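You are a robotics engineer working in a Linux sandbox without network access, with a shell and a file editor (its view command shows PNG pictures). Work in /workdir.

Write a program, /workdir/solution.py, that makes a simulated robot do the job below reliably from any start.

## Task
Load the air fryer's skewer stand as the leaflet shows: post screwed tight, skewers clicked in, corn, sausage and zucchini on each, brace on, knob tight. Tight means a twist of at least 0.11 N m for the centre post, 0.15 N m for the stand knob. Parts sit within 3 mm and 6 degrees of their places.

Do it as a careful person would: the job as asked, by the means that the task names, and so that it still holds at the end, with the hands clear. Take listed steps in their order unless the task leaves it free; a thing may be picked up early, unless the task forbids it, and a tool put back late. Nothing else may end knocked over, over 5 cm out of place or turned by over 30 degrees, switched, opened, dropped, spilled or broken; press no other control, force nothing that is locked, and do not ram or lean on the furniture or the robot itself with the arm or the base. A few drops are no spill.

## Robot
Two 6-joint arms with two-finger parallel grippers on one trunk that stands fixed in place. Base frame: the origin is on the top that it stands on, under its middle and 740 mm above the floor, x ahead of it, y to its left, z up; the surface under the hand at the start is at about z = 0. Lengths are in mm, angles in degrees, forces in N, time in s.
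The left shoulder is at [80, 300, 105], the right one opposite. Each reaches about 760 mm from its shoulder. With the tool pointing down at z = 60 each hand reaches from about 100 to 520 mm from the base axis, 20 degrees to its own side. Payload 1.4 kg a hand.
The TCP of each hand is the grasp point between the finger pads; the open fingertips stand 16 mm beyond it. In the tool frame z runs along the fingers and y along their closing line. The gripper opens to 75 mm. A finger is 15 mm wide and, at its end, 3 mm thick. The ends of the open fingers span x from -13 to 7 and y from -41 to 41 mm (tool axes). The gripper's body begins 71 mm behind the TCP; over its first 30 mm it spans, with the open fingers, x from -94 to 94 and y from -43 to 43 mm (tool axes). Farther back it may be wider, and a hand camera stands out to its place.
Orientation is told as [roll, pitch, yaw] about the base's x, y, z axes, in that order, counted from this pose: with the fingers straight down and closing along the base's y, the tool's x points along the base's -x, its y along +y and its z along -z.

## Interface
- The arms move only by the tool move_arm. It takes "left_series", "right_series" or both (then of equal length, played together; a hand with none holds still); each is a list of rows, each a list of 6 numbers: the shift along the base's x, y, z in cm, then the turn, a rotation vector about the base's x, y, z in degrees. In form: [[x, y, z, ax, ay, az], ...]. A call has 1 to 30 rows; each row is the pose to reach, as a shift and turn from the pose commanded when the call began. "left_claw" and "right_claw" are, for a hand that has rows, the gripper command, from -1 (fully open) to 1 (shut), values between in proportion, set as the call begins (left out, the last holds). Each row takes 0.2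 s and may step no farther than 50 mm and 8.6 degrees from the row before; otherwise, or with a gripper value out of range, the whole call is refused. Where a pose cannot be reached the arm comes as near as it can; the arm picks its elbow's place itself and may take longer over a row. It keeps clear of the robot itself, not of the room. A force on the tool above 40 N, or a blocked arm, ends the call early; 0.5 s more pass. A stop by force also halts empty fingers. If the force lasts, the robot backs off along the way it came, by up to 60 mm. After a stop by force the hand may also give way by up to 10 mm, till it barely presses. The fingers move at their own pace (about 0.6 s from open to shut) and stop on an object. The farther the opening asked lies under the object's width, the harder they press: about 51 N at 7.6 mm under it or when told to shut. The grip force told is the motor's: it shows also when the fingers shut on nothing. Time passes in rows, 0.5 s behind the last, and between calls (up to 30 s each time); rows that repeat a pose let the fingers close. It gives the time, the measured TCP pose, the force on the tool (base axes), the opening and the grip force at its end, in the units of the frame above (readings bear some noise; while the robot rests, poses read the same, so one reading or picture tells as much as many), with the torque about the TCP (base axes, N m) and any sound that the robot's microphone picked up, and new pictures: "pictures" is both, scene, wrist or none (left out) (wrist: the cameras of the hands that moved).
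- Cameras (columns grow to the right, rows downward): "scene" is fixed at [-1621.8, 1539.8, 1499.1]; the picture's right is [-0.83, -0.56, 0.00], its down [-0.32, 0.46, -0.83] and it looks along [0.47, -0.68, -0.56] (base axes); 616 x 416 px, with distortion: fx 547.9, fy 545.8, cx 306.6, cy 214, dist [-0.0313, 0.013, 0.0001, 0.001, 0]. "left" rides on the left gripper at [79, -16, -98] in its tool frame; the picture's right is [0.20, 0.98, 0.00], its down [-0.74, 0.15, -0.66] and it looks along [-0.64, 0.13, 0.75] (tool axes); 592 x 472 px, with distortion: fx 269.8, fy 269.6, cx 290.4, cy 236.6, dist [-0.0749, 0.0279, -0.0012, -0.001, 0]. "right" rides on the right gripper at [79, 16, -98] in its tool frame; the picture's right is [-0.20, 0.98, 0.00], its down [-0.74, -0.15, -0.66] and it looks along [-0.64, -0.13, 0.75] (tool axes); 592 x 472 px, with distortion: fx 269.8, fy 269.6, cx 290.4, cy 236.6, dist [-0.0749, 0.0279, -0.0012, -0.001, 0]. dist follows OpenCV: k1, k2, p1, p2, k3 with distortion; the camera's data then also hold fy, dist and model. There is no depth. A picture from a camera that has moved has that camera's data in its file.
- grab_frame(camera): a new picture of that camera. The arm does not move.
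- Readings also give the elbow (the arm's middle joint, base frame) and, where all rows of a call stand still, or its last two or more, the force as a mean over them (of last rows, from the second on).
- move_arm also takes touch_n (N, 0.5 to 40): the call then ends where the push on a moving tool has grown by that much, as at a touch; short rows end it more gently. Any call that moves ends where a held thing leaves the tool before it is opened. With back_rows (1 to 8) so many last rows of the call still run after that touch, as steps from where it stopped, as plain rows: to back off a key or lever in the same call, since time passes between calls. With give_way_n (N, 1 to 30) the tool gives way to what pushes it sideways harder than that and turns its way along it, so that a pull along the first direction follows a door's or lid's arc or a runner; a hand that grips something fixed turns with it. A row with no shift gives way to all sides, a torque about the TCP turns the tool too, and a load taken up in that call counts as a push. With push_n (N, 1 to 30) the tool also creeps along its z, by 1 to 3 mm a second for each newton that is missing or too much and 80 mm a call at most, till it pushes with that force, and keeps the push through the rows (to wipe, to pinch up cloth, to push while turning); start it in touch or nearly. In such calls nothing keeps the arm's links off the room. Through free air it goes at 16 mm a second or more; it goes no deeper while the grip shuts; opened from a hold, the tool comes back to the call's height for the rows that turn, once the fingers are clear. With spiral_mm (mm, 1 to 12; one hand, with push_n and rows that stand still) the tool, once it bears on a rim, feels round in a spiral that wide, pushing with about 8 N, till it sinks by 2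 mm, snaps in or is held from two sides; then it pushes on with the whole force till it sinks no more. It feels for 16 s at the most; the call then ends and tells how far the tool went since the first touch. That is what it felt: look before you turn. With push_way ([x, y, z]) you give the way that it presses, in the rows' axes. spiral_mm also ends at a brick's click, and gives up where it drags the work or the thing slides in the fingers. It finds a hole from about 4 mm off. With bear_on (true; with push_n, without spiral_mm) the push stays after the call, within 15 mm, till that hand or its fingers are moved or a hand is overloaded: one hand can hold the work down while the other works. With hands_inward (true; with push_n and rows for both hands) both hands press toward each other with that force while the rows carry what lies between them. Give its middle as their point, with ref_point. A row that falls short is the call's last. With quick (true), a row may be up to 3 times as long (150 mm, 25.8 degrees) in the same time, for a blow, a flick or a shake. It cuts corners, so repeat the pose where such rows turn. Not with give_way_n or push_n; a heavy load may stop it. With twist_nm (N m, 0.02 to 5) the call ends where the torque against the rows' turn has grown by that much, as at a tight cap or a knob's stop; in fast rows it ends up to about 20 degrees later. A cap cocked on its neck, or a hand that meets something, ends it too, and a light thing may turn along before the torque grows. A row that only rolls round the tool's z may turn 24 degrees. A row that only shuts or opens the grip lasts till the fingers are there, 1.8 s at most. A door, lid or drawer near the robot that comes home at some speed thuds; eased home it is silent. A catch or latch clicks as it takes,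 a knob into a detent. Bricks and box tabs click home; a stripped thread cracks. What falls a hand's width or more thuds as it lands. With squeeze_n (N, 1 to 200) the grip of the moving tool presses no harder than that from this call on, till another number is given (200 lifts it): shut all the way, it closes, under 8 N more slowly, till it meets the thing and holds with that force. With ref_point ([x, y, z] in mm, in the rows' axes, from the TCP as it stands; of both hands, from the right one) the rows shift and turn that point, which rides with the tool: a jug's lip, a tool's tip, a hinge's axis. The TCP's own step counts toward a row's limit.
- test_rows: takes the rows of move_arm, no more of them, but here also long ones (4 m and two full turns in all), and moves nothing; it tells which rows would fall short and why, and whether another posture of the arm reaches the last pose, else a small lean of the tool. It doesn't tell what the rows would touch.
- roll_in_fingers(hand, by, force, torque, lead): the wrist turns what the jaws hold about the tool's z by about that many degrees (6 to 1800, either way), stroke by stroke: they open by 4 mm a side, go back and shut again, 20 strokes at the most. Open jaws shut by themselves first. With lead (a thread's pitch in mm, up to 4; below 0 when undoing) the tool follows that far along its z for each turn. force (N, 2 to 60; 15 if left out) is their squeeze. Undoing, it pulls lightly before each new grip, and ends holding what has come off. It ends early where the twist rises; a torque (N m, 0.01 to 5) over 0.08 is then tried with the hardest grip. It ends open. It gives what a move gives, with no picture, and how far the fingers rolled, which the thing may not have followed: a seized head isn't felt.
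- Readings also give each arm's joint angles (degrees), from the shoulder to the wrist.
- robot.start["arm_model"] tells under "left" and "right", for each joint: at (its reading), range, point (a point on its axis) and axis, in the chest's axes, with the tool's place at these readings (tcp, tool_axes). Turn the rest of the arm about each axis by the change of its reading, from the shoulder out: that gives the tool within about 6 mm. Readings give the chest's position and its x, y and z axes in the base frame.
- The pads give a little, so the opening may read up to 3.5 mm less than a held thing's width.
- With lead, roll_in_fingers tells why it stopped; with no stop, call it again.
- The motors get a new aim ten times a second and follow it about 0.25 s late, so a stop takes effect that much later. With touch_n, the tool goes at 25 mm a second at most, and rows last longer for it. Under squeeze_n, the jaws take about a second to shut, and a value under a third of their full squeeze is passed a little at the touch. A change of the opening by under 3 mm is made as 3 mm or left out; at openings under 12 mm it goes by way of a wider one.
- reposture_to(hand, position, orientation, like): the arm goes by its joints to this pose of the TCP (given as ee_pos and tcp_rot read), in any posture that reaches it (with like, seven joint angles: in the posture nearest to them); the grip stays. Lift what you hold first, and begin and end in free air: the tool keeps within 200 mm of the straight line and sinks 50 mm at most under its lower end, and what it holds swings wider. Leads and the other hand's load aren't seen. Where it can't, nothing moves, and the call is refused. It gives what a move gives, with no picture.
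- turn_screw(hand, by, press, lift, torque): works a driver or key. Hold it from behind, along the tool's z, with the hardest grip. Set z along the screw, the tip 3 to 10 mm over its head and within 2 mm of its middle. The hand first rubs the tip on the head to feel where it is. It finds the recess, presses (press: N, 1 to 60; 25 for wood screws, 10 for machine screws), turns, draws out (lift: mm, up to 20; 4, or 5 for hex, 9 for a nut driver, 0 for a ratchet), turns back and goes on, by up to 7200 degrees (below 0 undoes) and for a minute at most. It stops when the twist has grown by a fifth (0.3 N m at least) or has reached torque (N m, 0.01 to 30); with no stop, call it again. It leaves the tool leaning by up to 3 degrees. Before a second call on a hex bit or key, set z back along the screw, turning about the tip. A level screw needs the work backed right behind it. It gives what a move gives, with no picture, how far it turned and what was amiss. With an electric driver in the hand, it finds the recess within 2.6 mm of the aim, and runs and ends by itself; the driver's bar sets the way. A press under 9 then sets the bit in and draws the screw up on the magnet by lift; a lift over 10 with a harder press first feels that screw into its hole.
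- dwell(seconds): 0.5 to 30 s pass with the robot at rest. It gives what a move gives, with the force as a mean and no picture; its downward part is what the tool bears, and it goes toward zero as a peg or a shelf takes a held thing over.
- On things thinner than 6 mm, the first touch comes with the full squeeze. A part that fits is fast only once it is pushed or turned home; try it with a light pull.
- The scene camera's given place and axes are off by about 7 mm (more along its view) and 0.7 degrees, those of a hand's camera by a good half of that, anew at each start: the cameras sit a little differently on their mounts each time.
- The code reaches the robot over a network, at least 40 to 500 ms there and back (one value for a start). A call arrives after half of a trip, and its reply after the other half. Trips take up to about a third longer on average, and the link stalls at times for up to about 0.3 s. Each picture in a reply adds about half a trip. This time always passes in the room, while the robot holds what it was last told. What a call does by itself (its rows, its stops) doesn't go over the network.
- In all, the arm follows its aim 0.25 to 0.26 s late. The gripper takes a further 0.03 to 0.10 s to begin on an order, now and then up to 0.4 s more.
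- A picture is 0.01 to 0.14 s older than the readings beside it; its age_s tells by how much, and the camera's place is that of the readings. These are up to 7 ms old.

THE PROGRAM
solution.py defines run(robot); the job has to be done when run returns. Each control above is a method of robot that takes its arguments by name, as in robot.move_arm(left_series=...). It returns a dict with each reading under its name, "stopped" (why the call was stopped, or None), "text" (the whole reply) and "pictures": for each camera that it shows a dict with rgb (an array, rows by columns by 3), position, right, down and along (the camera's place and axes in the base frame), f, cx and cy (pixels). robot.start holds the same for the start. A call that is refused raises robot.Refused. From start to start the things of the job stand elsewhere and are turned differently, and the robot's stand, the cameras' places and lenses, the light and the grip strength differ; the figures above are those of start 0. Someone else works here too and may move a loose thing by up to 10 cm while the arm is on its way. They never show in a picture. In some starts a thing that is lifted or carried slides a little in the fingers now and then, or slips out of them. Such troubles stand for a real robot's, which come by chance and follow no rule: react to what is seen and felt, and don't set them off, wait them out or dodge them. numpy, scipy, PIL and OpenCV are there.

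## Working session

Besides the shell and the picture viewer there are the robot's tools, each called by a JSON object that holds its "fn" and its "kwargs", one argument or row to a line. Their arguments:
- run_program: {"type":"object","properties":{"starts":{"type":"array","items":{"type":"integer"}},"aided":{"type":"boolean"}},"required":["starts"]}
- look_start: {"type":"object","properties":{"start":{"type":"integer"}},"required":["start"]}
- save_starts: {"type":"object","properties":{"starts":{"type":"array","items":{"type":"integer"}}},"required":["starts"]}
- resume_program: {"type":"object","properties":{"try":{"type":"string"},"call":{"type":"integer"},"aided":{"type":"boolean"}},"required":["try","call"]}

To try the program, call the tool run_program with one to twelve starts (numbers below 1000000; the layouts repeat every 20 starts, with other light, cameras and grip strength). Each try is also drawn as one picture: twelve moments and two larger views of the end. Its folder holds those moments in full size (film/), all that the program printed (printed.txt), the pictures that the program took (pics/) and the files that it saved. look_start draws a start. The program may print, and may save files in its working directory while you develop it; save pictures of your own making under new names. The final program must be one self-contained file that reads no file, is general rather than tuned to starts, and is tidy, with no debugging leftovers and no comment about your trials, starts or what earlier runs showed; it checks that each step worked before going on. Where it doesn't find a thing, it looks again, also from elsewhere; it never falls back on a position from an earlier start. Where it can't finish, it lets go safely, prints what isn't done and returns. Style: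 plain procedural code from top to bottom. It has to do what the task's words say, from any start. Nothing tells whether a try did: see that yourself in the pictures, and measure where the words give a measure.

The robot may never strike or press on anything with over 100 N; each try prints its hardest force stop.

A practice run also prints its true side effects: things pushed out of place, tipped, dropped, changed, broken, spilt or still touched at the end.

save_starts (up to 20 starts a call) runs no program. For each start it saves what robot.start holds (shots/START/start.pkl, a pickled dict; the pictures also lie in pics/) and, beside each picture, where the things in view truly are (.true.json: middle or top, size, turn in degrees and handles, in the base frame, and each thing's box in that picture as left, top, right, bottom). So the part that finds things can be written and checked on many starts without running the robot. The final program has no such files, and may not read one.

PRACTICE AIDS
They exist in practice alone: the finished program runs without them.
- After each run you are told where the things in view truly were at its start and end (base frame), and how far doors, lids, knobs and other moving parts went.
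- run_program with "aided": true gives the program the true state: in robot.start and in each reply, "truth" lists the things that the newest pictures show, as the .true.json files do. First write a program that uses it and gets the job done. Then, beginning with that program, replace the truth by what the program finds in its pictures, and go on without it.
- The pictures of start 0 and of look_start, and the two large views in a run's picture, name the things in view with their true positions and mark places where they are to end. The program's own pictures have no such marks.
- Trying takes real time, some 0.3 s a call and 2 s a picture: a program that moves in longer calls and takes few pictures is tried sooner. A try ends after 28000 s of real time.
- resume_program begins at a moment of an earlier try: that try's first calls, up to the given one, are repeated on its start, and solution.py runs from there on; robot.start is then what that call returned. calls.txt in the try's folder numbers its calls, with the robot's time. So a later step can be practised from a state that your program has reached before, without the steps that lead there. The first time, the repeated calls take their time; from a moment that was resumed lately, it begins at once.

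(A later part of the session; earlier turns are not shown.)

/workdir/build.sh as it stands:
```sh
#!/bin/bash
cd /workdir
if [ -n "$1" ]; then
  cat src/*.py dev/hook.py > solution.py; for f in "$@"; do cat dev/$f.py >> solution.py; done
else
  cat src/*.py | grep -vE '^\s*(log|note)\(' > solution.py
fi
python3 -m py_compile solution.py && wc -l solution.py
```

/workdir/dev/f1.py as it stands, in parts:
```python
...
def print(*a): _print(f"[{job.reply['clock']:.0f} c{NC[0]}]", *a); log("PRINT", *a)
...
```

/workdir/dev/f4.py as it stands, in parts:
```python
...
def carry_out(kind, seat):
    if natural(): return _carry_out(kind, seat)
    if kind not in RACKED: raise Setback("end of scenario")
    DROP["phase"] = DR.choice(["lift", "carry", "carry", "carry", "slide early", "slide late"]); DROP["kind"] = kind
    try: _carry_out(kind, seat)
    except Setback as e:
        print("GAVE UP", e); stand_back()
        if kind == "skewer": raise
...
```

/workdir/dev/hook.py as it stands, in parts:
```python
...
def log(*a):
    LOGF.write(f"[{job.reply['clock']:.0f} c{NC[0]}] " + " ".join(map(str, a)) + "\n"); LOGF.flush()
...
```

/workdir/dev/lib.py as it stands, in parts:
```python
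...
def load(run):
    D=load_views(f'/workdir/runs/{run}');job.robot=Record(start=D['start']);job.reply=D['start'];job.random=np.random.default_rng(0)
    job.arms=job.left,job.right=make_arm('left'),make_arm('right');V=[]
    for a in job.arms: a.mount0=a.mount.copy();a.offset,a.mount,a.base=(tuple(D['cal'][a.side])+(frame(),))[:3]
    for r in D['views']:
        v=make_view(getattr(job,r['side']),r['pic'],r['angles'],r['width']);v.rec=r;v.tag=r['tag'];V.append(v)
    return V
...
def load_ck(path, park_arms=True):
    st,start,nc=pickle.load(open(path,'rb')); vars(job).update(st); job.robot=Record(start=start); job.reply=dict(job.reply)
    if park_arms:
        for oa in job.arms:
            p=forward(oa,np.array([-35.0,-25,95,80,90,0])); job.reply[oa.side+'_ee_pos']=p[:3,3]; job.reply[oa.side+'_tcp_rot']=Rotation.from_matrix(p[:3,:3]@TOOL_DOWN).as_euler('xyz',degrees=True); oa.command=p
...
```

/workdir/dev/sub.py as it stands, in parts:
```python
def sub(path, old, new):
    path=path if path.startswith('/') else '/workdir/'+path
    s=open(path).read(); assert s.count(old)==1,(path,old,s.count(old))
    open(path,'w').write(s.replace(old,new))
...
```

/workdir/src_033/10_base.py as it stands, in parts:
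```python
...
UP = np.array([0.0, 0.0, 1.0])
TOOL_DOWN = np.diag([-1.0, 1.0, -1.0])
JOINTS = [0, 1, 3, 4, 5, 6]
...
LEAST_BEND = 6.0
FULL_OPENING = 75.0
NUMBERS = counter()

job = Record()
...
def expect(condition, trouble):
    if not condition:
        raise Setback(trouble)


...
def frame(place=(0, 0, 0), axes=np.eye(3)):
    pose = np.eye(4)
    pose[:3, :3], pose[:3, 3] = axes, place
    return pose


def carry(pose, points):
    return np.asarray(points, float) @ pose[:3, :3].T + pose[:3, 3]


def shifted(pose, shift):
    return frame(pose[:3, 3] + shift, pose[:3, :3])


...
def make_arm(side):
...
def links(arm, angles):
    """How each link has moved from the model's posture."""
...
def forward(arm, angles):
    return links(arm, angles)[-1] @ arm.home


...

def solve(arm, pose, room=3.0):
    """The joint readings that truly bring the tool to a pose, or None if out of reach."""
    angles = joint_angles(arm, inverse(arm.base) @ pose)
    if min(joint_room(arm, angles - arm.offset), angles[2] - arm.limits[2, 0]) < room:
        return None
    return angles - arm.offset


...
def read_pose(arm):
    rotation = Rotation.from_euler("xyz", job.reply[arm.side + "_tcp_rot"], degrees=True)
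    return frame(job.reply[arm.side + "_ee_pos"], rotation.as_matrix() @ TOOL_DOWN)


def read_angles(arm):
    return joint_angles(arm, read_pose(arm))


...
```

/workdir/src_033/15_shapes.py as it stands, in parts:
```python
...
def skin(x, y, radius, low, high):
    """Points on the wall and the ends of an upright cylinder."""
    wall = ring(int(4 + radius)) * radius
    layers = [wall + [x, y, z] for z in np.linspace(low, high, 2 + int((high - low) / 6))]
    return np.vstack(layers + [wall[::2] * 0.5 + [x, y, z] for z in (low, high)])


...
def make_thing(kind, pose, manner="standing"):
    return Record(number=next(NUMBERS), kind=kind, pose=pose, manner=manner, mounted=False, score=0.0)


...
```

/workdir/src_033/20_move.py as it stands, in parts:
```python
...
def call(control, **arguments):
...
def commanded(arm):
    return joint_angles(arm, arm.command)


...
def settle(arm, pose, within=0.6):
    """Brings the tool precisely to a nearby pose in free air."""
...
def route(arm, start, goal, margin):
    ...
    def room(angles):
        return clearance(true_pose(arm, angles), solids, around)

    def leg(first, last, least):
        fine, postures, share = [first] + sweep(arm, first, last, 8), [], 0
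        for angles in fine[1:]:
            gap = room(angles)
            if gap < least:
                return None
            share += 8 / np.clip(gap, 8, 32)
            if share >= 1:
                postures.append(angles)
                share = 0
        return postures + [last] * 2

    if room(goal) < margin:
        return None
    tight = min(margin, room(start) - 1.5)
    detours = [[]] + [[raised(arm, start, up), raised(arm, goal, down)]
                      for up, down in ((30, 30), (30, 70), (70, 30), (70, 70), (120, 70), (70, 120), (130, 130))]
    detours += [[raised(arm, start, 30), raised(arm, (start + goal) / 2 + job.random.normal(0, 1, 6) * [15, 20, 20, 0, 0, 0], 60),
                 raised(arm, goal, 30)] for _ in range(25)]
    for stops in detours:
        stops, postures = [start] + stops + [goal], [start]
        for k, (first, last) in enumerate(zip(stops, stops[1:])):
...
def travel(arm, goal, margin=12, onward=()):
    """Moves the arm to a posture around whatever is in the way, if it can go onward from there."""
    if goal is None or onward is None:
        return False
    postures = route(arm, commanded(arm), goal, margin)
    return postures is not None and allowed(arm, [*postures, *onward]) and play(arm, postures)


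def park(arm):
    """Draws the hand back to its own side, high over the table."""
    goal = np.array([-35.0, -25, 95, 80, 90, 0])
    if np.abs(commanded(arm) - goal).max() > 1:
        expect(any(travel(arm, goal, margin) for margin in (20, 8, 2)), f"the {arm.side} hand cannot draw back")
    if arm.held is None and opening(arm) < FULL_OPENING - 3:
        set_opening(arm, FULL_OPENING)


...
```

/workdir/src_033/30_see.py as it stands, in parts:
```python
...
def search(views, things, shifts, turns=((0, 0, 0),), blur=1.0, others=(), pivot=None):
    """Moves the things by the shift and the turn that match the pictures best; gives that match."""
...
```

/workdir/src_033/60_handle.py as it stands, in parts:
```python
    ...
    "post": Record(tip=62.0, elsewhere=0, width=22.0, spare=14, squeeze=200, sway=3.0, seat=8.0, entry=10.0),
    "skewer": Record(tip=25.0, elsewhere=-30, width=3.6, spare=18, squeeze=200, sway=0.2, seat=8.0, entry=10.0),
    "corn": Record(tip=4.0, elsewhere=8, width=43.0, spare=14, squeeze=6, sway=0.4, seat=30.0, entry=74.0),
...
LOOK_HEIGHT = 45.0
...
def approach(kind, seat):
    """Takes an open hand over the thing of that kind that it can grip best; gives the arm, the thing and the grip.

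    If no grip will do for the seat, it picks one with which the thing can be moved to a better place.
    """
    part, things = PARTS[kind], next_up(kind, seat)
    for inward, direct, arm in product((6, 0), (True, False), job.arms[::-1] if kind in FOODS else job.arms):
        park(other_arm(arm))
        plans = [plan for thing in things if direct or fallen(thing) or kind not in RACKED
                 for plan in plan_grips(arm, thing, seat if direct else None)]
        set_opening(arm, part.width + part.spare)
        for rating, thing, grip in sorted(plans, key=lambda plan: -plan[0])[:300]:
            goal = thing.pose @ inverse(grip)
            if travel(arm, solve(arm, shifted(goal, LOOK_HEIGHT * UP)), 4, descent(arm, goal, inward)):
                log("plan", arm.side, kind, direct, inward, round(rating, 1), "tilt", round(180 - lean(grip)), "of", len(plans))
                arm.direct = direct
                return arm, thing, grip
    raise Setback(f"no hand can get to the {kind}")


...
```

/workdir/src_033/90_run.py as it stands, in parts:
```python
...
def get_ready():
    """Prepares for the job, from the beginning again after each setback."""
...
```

```bash
cd /workdir && cat dev/L; dev/L 033_start166 236 256 230; echo ....; dev/L 033_start165 555 565 230; echo ....; dev/L 033_start165 780 792 230; echo ....; dev/L 033_start171 350 360 230; echo ....; dev/L 033_start173 665 675 230; echo ....; dev/L 033_start163 1790 1800 230
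```

```text
#!/bin/bash
# L rundir from to : condensed log
awk -v a=${2:-0} -v b=${3:-99999} '{c=$2; gsub(/[c\]]/,"",c); if (c+0>=a && c+0<=b) print}' /workdir/runs/$1/log.txt | grep -v -E "found|not allowed|CHECK|stand dish|SURVEY|turn False|more |real " | sed -E 's/dq \[[^]]*\] //; s/T \[[^]]*\]//; s/  +/ /g' | cut -c1-${4:-150}
[555 c242] inspect post 0.59 0.32 -0.59 [ 251.63 -119.43 7.44] lean 0.3 h -1.2 | true [ 250. -119. 61.] z 8.0 tilt 0 yaw -51.0
[564 c245] plan left skewer True 6 12.5 tilt 20 of 197
[564 c246] seen skewer 0.67 0.54 1.0 [327.96 185.37 13.35] lean 0.3 h -0.0 | true [330. 184. 61.] z 13.0 tilt 0 yaw -90.0
[574 c251] gripped [ 0.62 0.33 0.91 0.07 0.3 -0.37] F [0.3, -0.2, 0.0] w 16.0 g 51.8
[575 c252] PRINT skewer: the fingers missed the skewer
....
[1217 c557] TRUE corn [282. 34. 39.] dish frame [-27. -45. 39.] z [30.0, 48.0] tilt 0
[1217 c557] TRUE corn [358. 84. 39.] dish frame [53. 1. 40.] z [30.0, 48.0] tilt 0
[1217 c557] TRUE corn [278. 124. 39.] dish frame [-25. 45. 39.] z [30.0, 48.0] tilt 0
[1248 c562] plan right sausage True 6 10.6 tilt 20 of 177
[1248 c563] seen sausage 0.23 0.0 1.0 [311.97 -83.83 9.99] lean 0.0 h -0.0 | true [259. -77. 19.] z 10.0 tilt 0 yaw 49.0
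[1248 c563] PRINT sausage: the sausage is not where it was
....
[1724 c783] TRUE sausage [309. 11. 29.] dish frame [ -5. -73. 29.] z [3.0, 54.0] tilt 68
[1724 c783] TRUE sausage [361. 89. 57.] dish frame [52. 2. 56.] z [48.0, 66.0] tilt 0
[1724 c783] TRUE sausage [280. 129. 57.] dish frame [-26. 47. 56.] z [48.0, 66.0] tilt 0
[1755 c788] plan right sausage True 6 -0.2 tilt 10 of 1
[1755 c789] seen sausage 0.37 0.0 1.0 [296.08 24.99 10.7 ] lean 18.3 h -0.4 | true [309. 11. 29.] z 3.0 tilt 68 yaw 64.0
[1755 c789] PRINT sausage: the sausage is not where it was
....
[839 c352] inspect skewer 0.66 0.45 1.3 [225.89 -58.72 9.21] lean 0.4 h -4.5 | true [226. -59. 56.] z 8.0 tilt 0 yaw 135.0
[855 c358] plan right corn True 6 14.6 tilt 10 of 409
[855 c359] seen corn 0.25 0.0 1.0 [ 326.74 -299.4 10. ] lean 0.0 h 0.0 | true [ 387. -301. 15.] z 0.0 tilt 19 yaw -90.0
[855 c359] PRINT corn: the corn is not where it was
....
[1511 c666] down [ 1.46 0.98 0.66 0.12 -0.59 -0.12] F [3.7, 4.9, 4.1] w 38.2 g 6.9
[1515 c669] inspect zucchini 0.6 0.43 -2.29 [367.42 -1.71 63.4 ] lean 0.5 h 3.5 | true [365. 2. 75.] z 66.0 tilt 0 yaw -27.0
[1525 c672] plan right zucchini True 6 11.9 tilt 10 of 209
[1525 c673] seen zucchini 0.18 0.0 1.0 [ 393.79 -424.73 -0.12] lean 0.0 h 0.0 | true [ 340. -414. 9.] z 0.0 tilt 0 yaw 87.0
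[1525 c673] PRINT zucchini: the zucchini is not where it was
....
[3907 c1790] plan left knob False 6 7.2 tilt 10 of 57
[3907 c1791] seen knob 0.34 0.31 1.0 [416.22 210.53 10.78] lean 44.9 h 2.8 | true [414. 208. 15.] z -3.0 tilt 29 yaw 34.0
[3923 c1798] gripped [-1.8 -1.33 -0.94 0.34 -0.46 -0.18] F [-1.3, 0.0, 0.1] w 0.0 g 40.2
[3925 c1799] PRINT knob: the fingers missed the knob
```

```bash
cd /workdir && dev/L 033_start163 455 600 210 | grep -vE "SURVEY (leaf|veg|skewer b|dish|saus|zucc|knob|brace)|found|side stand|own stand|real|CHECK"; echo ....; dev/L 033_start163 1590 1700 210 | grep -vE "SURVEY (leaf|veg|skewer b|dish|saus|knob|brace)|found|side stand|own stand|real|CHECK"
```

```text
[1047 c455] !! move_arm None {'right hand out of reach, approached as far as the arm can': "row 3 (row 3: the arm would meet the robot's body; short by 6.0 mm and 1.0 degrees)"} []
[1048 c456] !! move_arm None {'right hand out of reach, approached as far as the arm can': "row 2 (row 2: the arm would meet the robot's body; short by 6.0 mm and 1.0 degrees)"} []
[1053 c458] set aside corn [ 170. -180. 0.]
[1063 c461] plan right corn True 6 14.2 tilt 20 of 345
[1063 c462] seen corn 0.59 0.51 1.0 [ 244.07 -379.32 1.5 ] lean 0.0 h -0.0 | true [ 237. -377. 9.] z 0.0 tilt 0 yaw -47.0
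[1082 c469] gripped [-2.18 -2.16 3.2 0.63 -0.52 -0.41] F [-2.5, 0.8, 6.0] w 18.0 g 6.4
[1083 c470] PRINT corn: the fingers missed the corn
[1110 c484] inspect corn 0.2 0.0 28.17 [342.19 14.58 57.97] lean 0.1 h -2.2 | true [151. -76. 9.] z 0.0 tilt 0 yaw 138.0
[1209 c541] TRUE corn [151. -76. 9.] dish frame [-137. -99. 9.] z [0.0, 18.0] tilt 0
[1209 c541] TRUE corn [ 156. -176. 9.] dish frame [-127. -199. 9.] z [0.0, 18.0] tilt 0
[1209 c541] TRUE corn [ 244. -377. 21.] dish frame [ -31. -396. 21.] z [-9.0, 51.0] tilt 90
[1251 c546] plan right corn True 6 0.8 tilt 50 of 1
[1251 c547] seen corn 0.7 0.51 1.0 [ 251.96 -386.12 23.33] lean 88.4 h 101.5 | true [ 244. -377. 21.] z -9.0 tilt 90 yaw 10.0
[1270 c554] gripped [ 0.5 -0.92 1.15 0.54 -0.16 0.44] F [-1.0, -1.2, 7.1] w 42.8 g 7.4
[1282 c562] hold corn 0.62 0.62 [-0. -0. -0. 0.04 0.02 -0.01]
[1282 c562] held corn 0.67 0.62 [333.92 19.15 115.22] lean 1.0 h 130.8 | true [335. 16. 122.] z 112.0 tilt 2 yaw 6.0
[1282 c562] slid corn [ 0.32 -1.44 0.21 0.66 0.76 -0.14]
[1282 c562] offset [ 6.14 5.34 83.4 -0.32 -1.22 2.46] change [ 6.42 -5.84 -1.26 1.85 1.28 1.62]
[1294 c567] hold corn 0.45 0.46 [-1.35 0.02 -0.05 -0.12 4.49 1.7 ]
[1294 c567] held corn 0.53 0.45 [341.7 13.69 103.79] lean 9.4 h 129.3 | true [342. 13. 116.] z 95.0 tilt 28 yaw 12.0
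[1294 c567] slid corn [-2.54 0.42 -3.96 1. 9.18 0.65]
[1294 c567] offset [-1.74 2.49 72.76 1.6 9.57 1.22] change [-3.18 -2.05 -4.35 0.88 -9.7 0.85]
[1305 c572] hold corn 0.51 0.59 [-1.82 0.44 3.74 3. 10.4 -0.86]
[1305 c572] held corn 0.66 0.59 [346.32 13.33 113.44] lean 16.5 h 127.4 | true [344. 15. 121.] z 104.0 tilt 18 yaw 9.0
[1305 c572] slid corn [-3.86 0.67 5. 3.63 16.36 -0.6 ]
[1305 c572] offset [-2.75 -0.78 82.69 3.54 16.54 -0.55] change [ 5.57 1.3 1.26 -0.37 -16.91 -0.53]
[1317 c577] hold corn 0.56 0.56 [0. 0. 0. 0. 0. 0.]
[1317 c577] held corn 0.7 0.56 [341.21 14.41 111.41] lean 0.4 h 128.4 | true [341. 14. 119.] z 109.0 tilt 1 yaw 9.0
[1317 c577] slid corn [ 0.49 -0. 0.19 -0.15 0.88 0.04]
[1317 c577] offset [ 0.69 1.49 80.89 -0.16 0.97 0.28] change [ 2.12 -1.61 -0.14 0.2 -0.92 0.39]
[1342 c584] enter [-0.32 -1.19 62.75 0.69 -0.32 -0.16] F [3.9, -0.5, -0.4] w 41.6 g 1.5
[1353 c588] down [-0.22 -2.41 44.62 -1.97 -0.62 -0.96] F [-2.0, -5.6, 20.1] w 42.0 g 3.3
[1353 c588] PRINT corn: the corn does not go all the way down
[1385 c599] !! move_arm None {'right hand out of reach, approached as far as the arm can': "row 1 (row 1: the arm would meet the robot's body; short by 4.0 mm and 0.0 degrees)"} []
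[1385 c599] set aside corn [ 170. -340. 0.]
....
[3474 c1599] TRUE zucchini [ 244. -212. 19.] dish frame [ -39. -232. 19.] z [10.0, 28.0] tilt 0
[3474 c1599] TRUE zucchini [ 373. -384. 9.] dish frame [ 97. -399. 9.] z [0.0, 18.0] tilt 0
[3474 c1599] TRUE zucchini [344. 17. 75.] dish frame [53. 1. 74.] z [66.0, 84.0] tilt 0
[3502 c1604] plan right zucchini True 6 14.5 tilt 10 of 283
[3502 c1605] seen zucchini 0.67 0.65 1.0 [ 379.33 -385.83 0.09] lean 0.1 h -0.0 | true [ 373. -384. 9.] z 0.0 tilt 0 yaw 158.0
[3512 c1610] gripped [-0.4 -0.19 0.68 0.18 0.07 0.03] F [0.5, -0.3, 0.6] w 38.8 g 4.7
[3526 c1618] hold zucchini 0.47 0.47 [ 0.49 -0.12 -0.1 -0.09 -1.13 0.05]
[3526 c1618] held zucchini 0.62 0.47 [267.65 61.82 132.61] lean 0.9 h 77.4 | true [270. 62. 141.] z 132.0 tilt 1 yaw -125.0
[3526 c1618] slid zucchini [-1.11 0.03 3.59 -0.03 -0.23 0.03]
[3526 c1618] offset [-2.49 -2.62 66.34 -0.34 -1.08 -0.83] change [ 2.15 3.12 23.32 -0.29 1.12 -0.8 ]
[3538 c1623] hold zucchini 0.46 0.45 [ 0.17 -0.06 -0. -0.16 -0.49 0.02]
[3538 c1623] held zucchini 0.7 0.46 [266.38 64.64 108.24] lean 0.2 h 78.0 | true [268. 66. 116.] z 107.0 tilt 0 yaw -124.0
[3538 c1623] slid zucchini [-0.15 -0. 0.21 -0.02 -0.11 -0.02]
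[3538 c1623] offset [ 0.66 0.18 41.4 -0.25 -0.29 -0.18] change [ 0.24 -0.36 -1.67 -0.22 0.33 -0.14]
[3563 c1630] enter [ 0.29 -1.36 29.38 0.06 -0.27 -0.43] F [3.2, 7.8, 2.0] w 38.8 g 4.2
[3573 c1634] down [ 1.15 0.46 0.16 -0.16 -0.73 -0.33] F [2.1, 4.3, 2.7] w 38.8 g 4.6
[3577 c1637] inspect zucchini 0.42 0.5 0.88 [267.26 64.66 67.02] lean 0.1 h -2.0 | true [268. 66. 75.] z 66.0 tilt 0 yaw -124.0
[3584 c1640] plan right zucchini True 6 14.5 tilt 10 of 180
[3584 c1641] seen zucchini 0.55 0.61 1.0 [ 247.77 -214.06 10.39] lean 0.0 h -0.0 | true [ 244. -212. 19.] z 10.0 tilt 0 yaw -71.0
[3601 c1648] gripped [ 0.67 0.63 1.07 -0.05 0.29 0.24] F [1.3, 0.0, -0.1] w 37.6 g 7.5
[3614 c1656] hold zucchini 0.5 0.5 [-0.08 -0. 0.01 0.03 0.28 0.01]
[3614 c1656] held zucchini 0.65 0.5 [265.3 -28.01 129.61] lean 0.2 h 27.7 | true [266. -28. 138.] z 128.0 tilt 0 yaw -44.0
[3614 c1656] slid zucchini [-1.06 -0.3 2.12 -0.03 0.08 0.04]
[3614 c1656] offset [ 0.26 -3.95 62.67 0.23 -0.72 -0.33] change [ 1.69 3.54 19.66 -0.21 0.74 -0.3 ]
[3626 c1661] hold zucchini 0.47 0.47 [ 0.03 -0.01 0.01 0.01 -0.11 -0. ]
[3626 c1661] held zucchini 0.63 0.47 [262.14 -25.34 109.42] lean 1.0 h 28.0 | true [262. -24. 117.] z 108.0 tilt 1 yaw -43.0
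[3626 c1661] slid zucchini [-0.08 -0.06 0.16 0.01 -0.02 -0. ]
[3626 c1661] offset [-1.35 0.86 42.57 -0.23 0.42 -0. ] change [-0.66 -1.41 -0.32 0.01 -0.48 -0. ]
[3651 c1668] enter [-0.22 1.15 29.23 -0.09 -0.08 -0.21] F [0.7, 0.7, 0.5] w 37.6 g 7.7
[3662 c1672] down [ 0.61 0.41 -3.08 0.14 -0.27 0.31] F [1.9, 1.6, 1.8] w 37.6 g 7.9
[3666 c1675] inspect zucchini 0.25 0.17 -5.33 [263.72 -26.53 61.41] lean 0.3 h -2.0 | true [263. -24. 57.] z 48.0 tilt 0 yaw -43.0
[3666 c1675] PRINT zucchini: the zucchini is not home
[3688 c1689] inspect zucchini 0.35 0.31 -3.3 [263.5 -25.64 63.88] lean 0.3 h -2.0 | true [263. -24. 57.] z 48.0 tilt 0 yaw -43.0
```

```bash
cd /workdir && python3 - <<'E'
import glob,re,numpy as np
Z=[]
for f in sorted(glob.glob('runs/03[1-3]_start*/log.txt')+glob.glob('runs/029_start*/log.txt')):
    fresh=False
    for l in open(f):
        if ' seen skewer' in l: fresh=True
        if 'SLIDE' in l or 'DROP' in l: fresh=False
        if fresh and ' slid skewer' in l:
            Z.append([float(x) for x in re.search(r'skewer \[(.*)\]',l).group(1).split()]);fresh=False
Z=np.array(Z);print(len(Z),np.percentile(Z[:,2],[0,5,25,50,75,95,100]).round(1))
E
grep -h "gripped" runs/0{29,31,33}_start*/log.txt | grep -E " w (1[0-9]|[5-9])\.[0-9] " | cut -c1-200; grep -h "out of reach" runs/0{29,31,33}_start*/log.txt | grep -v "not allowed" | cut -c1-220
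```

```text
73 [-5.8 -0.3  0.5  1.2  2.   2.7  3.3]
[1082 c469] gripped [-2.18 -2.16  3.2   0.63 -0.52 -0.41] dq [-0.2  -0.22 -0.12  0.94 -0.75 -0.  ] F [-2.5, 0.8, 6.0] T [0.06, 0.05, -0.01] w 18.0 g 6.4
[574 c251] gripped [ 0.62  0.33  0.91  0.07  0.3  -0.37] dq [-0.03 -0.12  0.07 -0.01 -0.07 -0.12] F [0.3, -0.2, 0.0] T [0.03, 0.05, 0.03] w 16.0 g 51.8
[1355 c655]   !! move_arm None {'right hand out of reach, approached as far as the arm can': "row 6 (row 6: the arm would meet the robot's body; short by 9.0 mm and 3.0 degrees)"} []
[1268 c524]   !! move_arm None {'right hand out of reach, approached as far as the arm can': "row 10 (row 10: the arm would meet the robot's body; short by 5.0 mm and 1.0 degrees)"} []
[1705 c871]   !! move_arm None {'right hand out of reach, approached as far as the arm can': "row 3 (row 3: the arm would meet the robot's body; short by 3.0 mm and 3.0 degrees)"} []
[1706 c872]   !! move_arm None {'right hand out of reach, approached as far as the arm can': "row 1 (row 1: the arm would meet the robot's body; short by 6.0 mm and 1.0 degrees)"} []
[2346 c1241]   !! move_arm None {'right hand out of reach, approached as far as the arm can': "row 1 (row 1: the arm would meet the robot's body; short by 3.0 mm and 1.0 degrees)"} []
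[2347 c1242]   !! move_arm None {'right hand out of reach, approached as far as the arm can': "row 1 (row 1: the arm would meet the robot's body; short by 9.0 mm and 2.0 degrees)"} []
[2350 c1244]   !! move_arm None {'right hand out of reach, approached as far as the arm can': "row 1 (row 1: the arm would meet the robot's body; short by 3.0 mm and 0.0 degrees)"} []
[1047 c455]   !! move_arm None {'right hand out of reach, approached as far as the arm can': "row 3 (row 3: the arm would meet the robot's body; short by 6.0 mm and 1.0 degrees)"} []
[1048 c456]   !! move_arm None {'right hand out of reach, approached as far as the arm can': "row 2 (row 2: the arm would meet the robot's body; short by 6.0 mm and 1.0 degrees)"} []
[1385 c599]   !! move_arm None {'right hand out of reach, approached as far as the arm can': "row 1 (row 1: the arm would meet the robot's body; short by 4.0 mm and 0.0 degrees)"} []
[47 c24]   !! move_arm None {'right hand out of reach, approached as far as the arm can': "row 28 (row 28: the arm can't take that pose from this posture; short by 26.0 mm and 5.0 degrees)"} []
```

```bash
cd /workdir && python3 - <<'E'
exec(open('dev/sub.py').read())
sub('src/60_handle.py','"skewer": Record(tip=25.0,','"skewer": Record(tip=27.0,')
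sub('src/60_handle.py','''                arm.direct = direct
''','''                settle(arm, shifted(goal, LOOK_HEIGHT * UP), 2)
                arm.direct = direct
''')
sub('src/10_base.py','''FULL_OPENING = 75.0
''','''PARKED = np.array([-35.0, -25, 95, 80, 90, 0])
FULL_OPENING = 75.0
''')
sub('src/10_base.py','''def solve(arm, pose, room=3.0):''','''def wrist_reach(arm, angles):
    """How far the wrist is from the arm's first axis; right over it, the arm may swing round."""
    return np.hypot(*(carry(links(arm, angles)[-1], arm.wrist) - arm.points[0])[:2])


def solve(arm, pose, room=3.0):''')
sub('src/20_move.py','''            if gap < least:
''','''            if gap < least or wrist_reach(arm, angles) < 45:
''')
sub('src/20_move.py','''    if room(goal) < margin:
''','''    if room(goal) < margin or wrist_reach(arm, goal) < 60:
''')
sub('src/20_move.py','''    goal = np.array([-35.0, -25, 95, 80, 90, 0])
    if np.abs(commanded(arm) - goal).max() > 1:
        expect(any(travel(arm, goal, margin) for margin in (20, 8, 2)), f"the {arm.side} hand cannot draw back")
''','''    if np.abs(read_angles(arm) - np.array(job.reply[arm.side + "_joint angles"])[JOINTS]).max() > 45:
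        untangle(arm)
    if np.abs(commanded(arm) - PARKED).max() > 1:
        expect(any(travel(arm, PARKED, margin) for margin in (20, 8, 2)), f"the {arm.side} hand cannot draw back")
''')
sub('src/20_move.py','''def park(arm):''','''def untangle(arm):
    """Has the robot itself swing an arm back that is no longer in an elbow-up, forward posture."""
    pose = forward(arm, PARKED)
    orientation = Rotation.from_matrix(pose[:3, :3] @ TOOL_DOWN).as_euler("xyz", degrees=True)
    call("reposture_to", hand=arm.side, position=pose[:3, 3].tolist(), orientation=orientation.tolist(),
         like=np.insert(PARKED, 2, 0).tolist())
    arm.command = read_pose(arm)


def park(arm):''')
E
cat > dev/g3.py <<'E'
def _run(robot):
    start = pickle.load(open("/workdir/runs/033_start169/views.pkl", "rb"))["start"]
    class R:
        def __getattr__(s, k): return start if k == "start" else getattr(robot, k)
    job.robot, job.reply, job.heard, job.random = R(), start, "", np.random.default_rng(0)
    job.arms = job.left, job.right = make_arm("left"), make_arm("right")
    job.things = [make_thing("unseen", frame())]
    job.fixed = np.vstack([skin(0, 0, 60, 0, 400)] + [skin(*arm.points[0][:2], 45, 0, 130) for arm in job.arms])[::7]
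    call("dwell", seconds=0.5)
    for arm in job.arms:
        arm.command = read_pose(arm); print(arm.side, read_angles(arm), job.reply[arm.side + "_joint angles"])
    park(job.right); print(job.reply["text"][:300])
    for arm in job.arms: print(arm.side, read_angles(arm), job.reply[arm.side + "_joint angles"])
    get_ready()
E
./build.sh f1 g3; python3 - <<'E'
import glob
exec(open('/workdir/dev/lib.py').read())
m=0
for f in glob.glob('/workdir/runs/033_start16[0-6]/ck_*.pkl')[::3]:
    load_ck(f,False)
    for a in job.arms: m=max(m,np.abs(read_angles(a)-np.array(job.reply[a.side+'_joint angles'])[JOINTS]).max())
print('largest IK/reading mismatch',m)
E
```

```text
2179 solution.py
largest IK/reading mismatch 0.18532174550992409
```

{"fn": "resume_program", "kwargs": {
  "try": "033_start169",
  "call": 24,
  "aided": true
}}

```text
start 169: the program ran to its end; ended at 266 s after 118 calls; force stops 0; side effects: none; picture: runs/034_start169/film.png
truly, at the start (base frame, mm): drip dish middle [320.0, -10.0, 9.0], turned -90.0 degrees; corn wheel middle [258.0, -189.0, 19.0], turned -84.0 degrees; corn wheel middle [295.0, -421.0, 9.0], turned -97.0 degrees; corn wheel middle [328.0, -265.0, 19.0], turned -89.0 degrees; sausage piece middle [327.0, -188.0, 19.0], turned 53.0 degrees; sausage piece middle [393.0, -261.0, 19.0], turned -93.0 degrees; zucchini round middle [255.0, -261.0, 19.0], turned -70.0 degrees; zucchini round middle [399.0, -201.0, 19.0], turned -47.0 degrees; zucchini round middle [396.0, -134.0, 15.0], turned -174.0 degrees; three-armed brace middle [254.0, 306.0, 16.0], turned 69.0 degrees; centre post middle [370.0, 159.0, 66.0], turned -90.0 degrees; skewer middle [370.0, 291.0, 61.0], turned -90.0 degrees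; skewer middle [370.0, 247.0, 61.0], turned -90.0 degrees; skewer middle [370.0, 203.0, 61.0], turned -90.0 degrees; stand knob middle [423.0, 127.0, 15.0], turned 4.0 degrees; vegetable board middle [325.0, -260.0, 5.0], turned -90.0 degrees
truly, at the end (base frame, mm): drip dish middle [320.0, -10.0, 9.0], turned -90.0 degrees; corn wheel middle [258.0, -189.0, 19.0], turned -84.0 degrees; corn wheel middle [328.0, -265.0, 19.0], turned -89.0 degrees; sausage piece middle [327.0, -188.0, 19.0], turned 53.0 degrees; sausage piece middle [393.0, -261.0, 19.0], turned -93.0 degrees; zucchini round middle [255.0, -261.0, 19.0], turned -70.0 degrees; zucchini round middle [399.0, -201.0, 19.0], turned -47.0 degrees; zucchini round middle [396.0, -134.0, 15.0], turned -174.0 degrees; three-armed brace middle [254.0, 306.0, 16.0], turned 69.0 degrees; centre post middle [370.0, 159.0, 66.0], turned -90.0 degrees; skewer middle [370.0, 291.0, 61.0], turned -90.0 degrees; skewer middle [370.0, 247.0, 61.0], turned -90.0 degrees; skewer middle [370.0, 203.0, 61.0], turned -90.0 degrees; stand knob middle [423.0, 127.0, 15.0], turned 4.0 degrees; vegetable board middle [325.0, -260.0, 5.0], turned -90.0 degrees; skewer stand leaflet middle [565.0, 51.0, 133.0], turned -90.0 degrees
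[48 c1] left [-35.08 -24.76  94.71  79.26  90.32   0.19] [-35.1, -24.8, 0.0, 94.8, 79.2, 90.3, 0.2]
[48 c1] right [-142.4   -14.63   58.94  215.72   84.38  131.21] [34.9, -32.3, 0.0, 55.0, 77.1, 93.0, -49.3]
[49 c2] clock: 49.4
left_ee_pos: [226.6, 418.0, 256.1]
left_tcp_rot: [0.2, -30.8, 35.3]
left_wrist_force: [1.1, 0.6, 1.5]
left_ft_torque: [0.02, 0.01, 0.05]
left_gripper_width: 75.0
left_gripper_force: 0.0
left_joint angles: [-35.1, -24.8, 0.0, 94.8, 79.2, 90.3, 0.2]
left_elbow: [-13.8, 247.9, 345.1]
right_
[49 c2] left [-35.05 -24.78  94.74  79.24  90.33   0.22] [-35.1, -24.8, 0.0, 94.8, 79.2, 90.3, 0.2]
[49 c2] right [-34.8  -25.23  94.52  79.2   89.64  -0.25] [-34.7, -25.3, 0.0, 94.6, 79.1, 89.6, -0.2]
```

```bash
cd /workdir && sed -i 's/\["lift", "carry", "carry", "carry", "slide early", "slide late"\]/["lift", "lift", "lift", "carry", "carry"]/; s/^def natural().*/def natural(): return False/' dev/f4.py && ./build.sh f1 f4 && rm -rf src_035 && cp -r src src_035
```

```text
2208 solution.py
```

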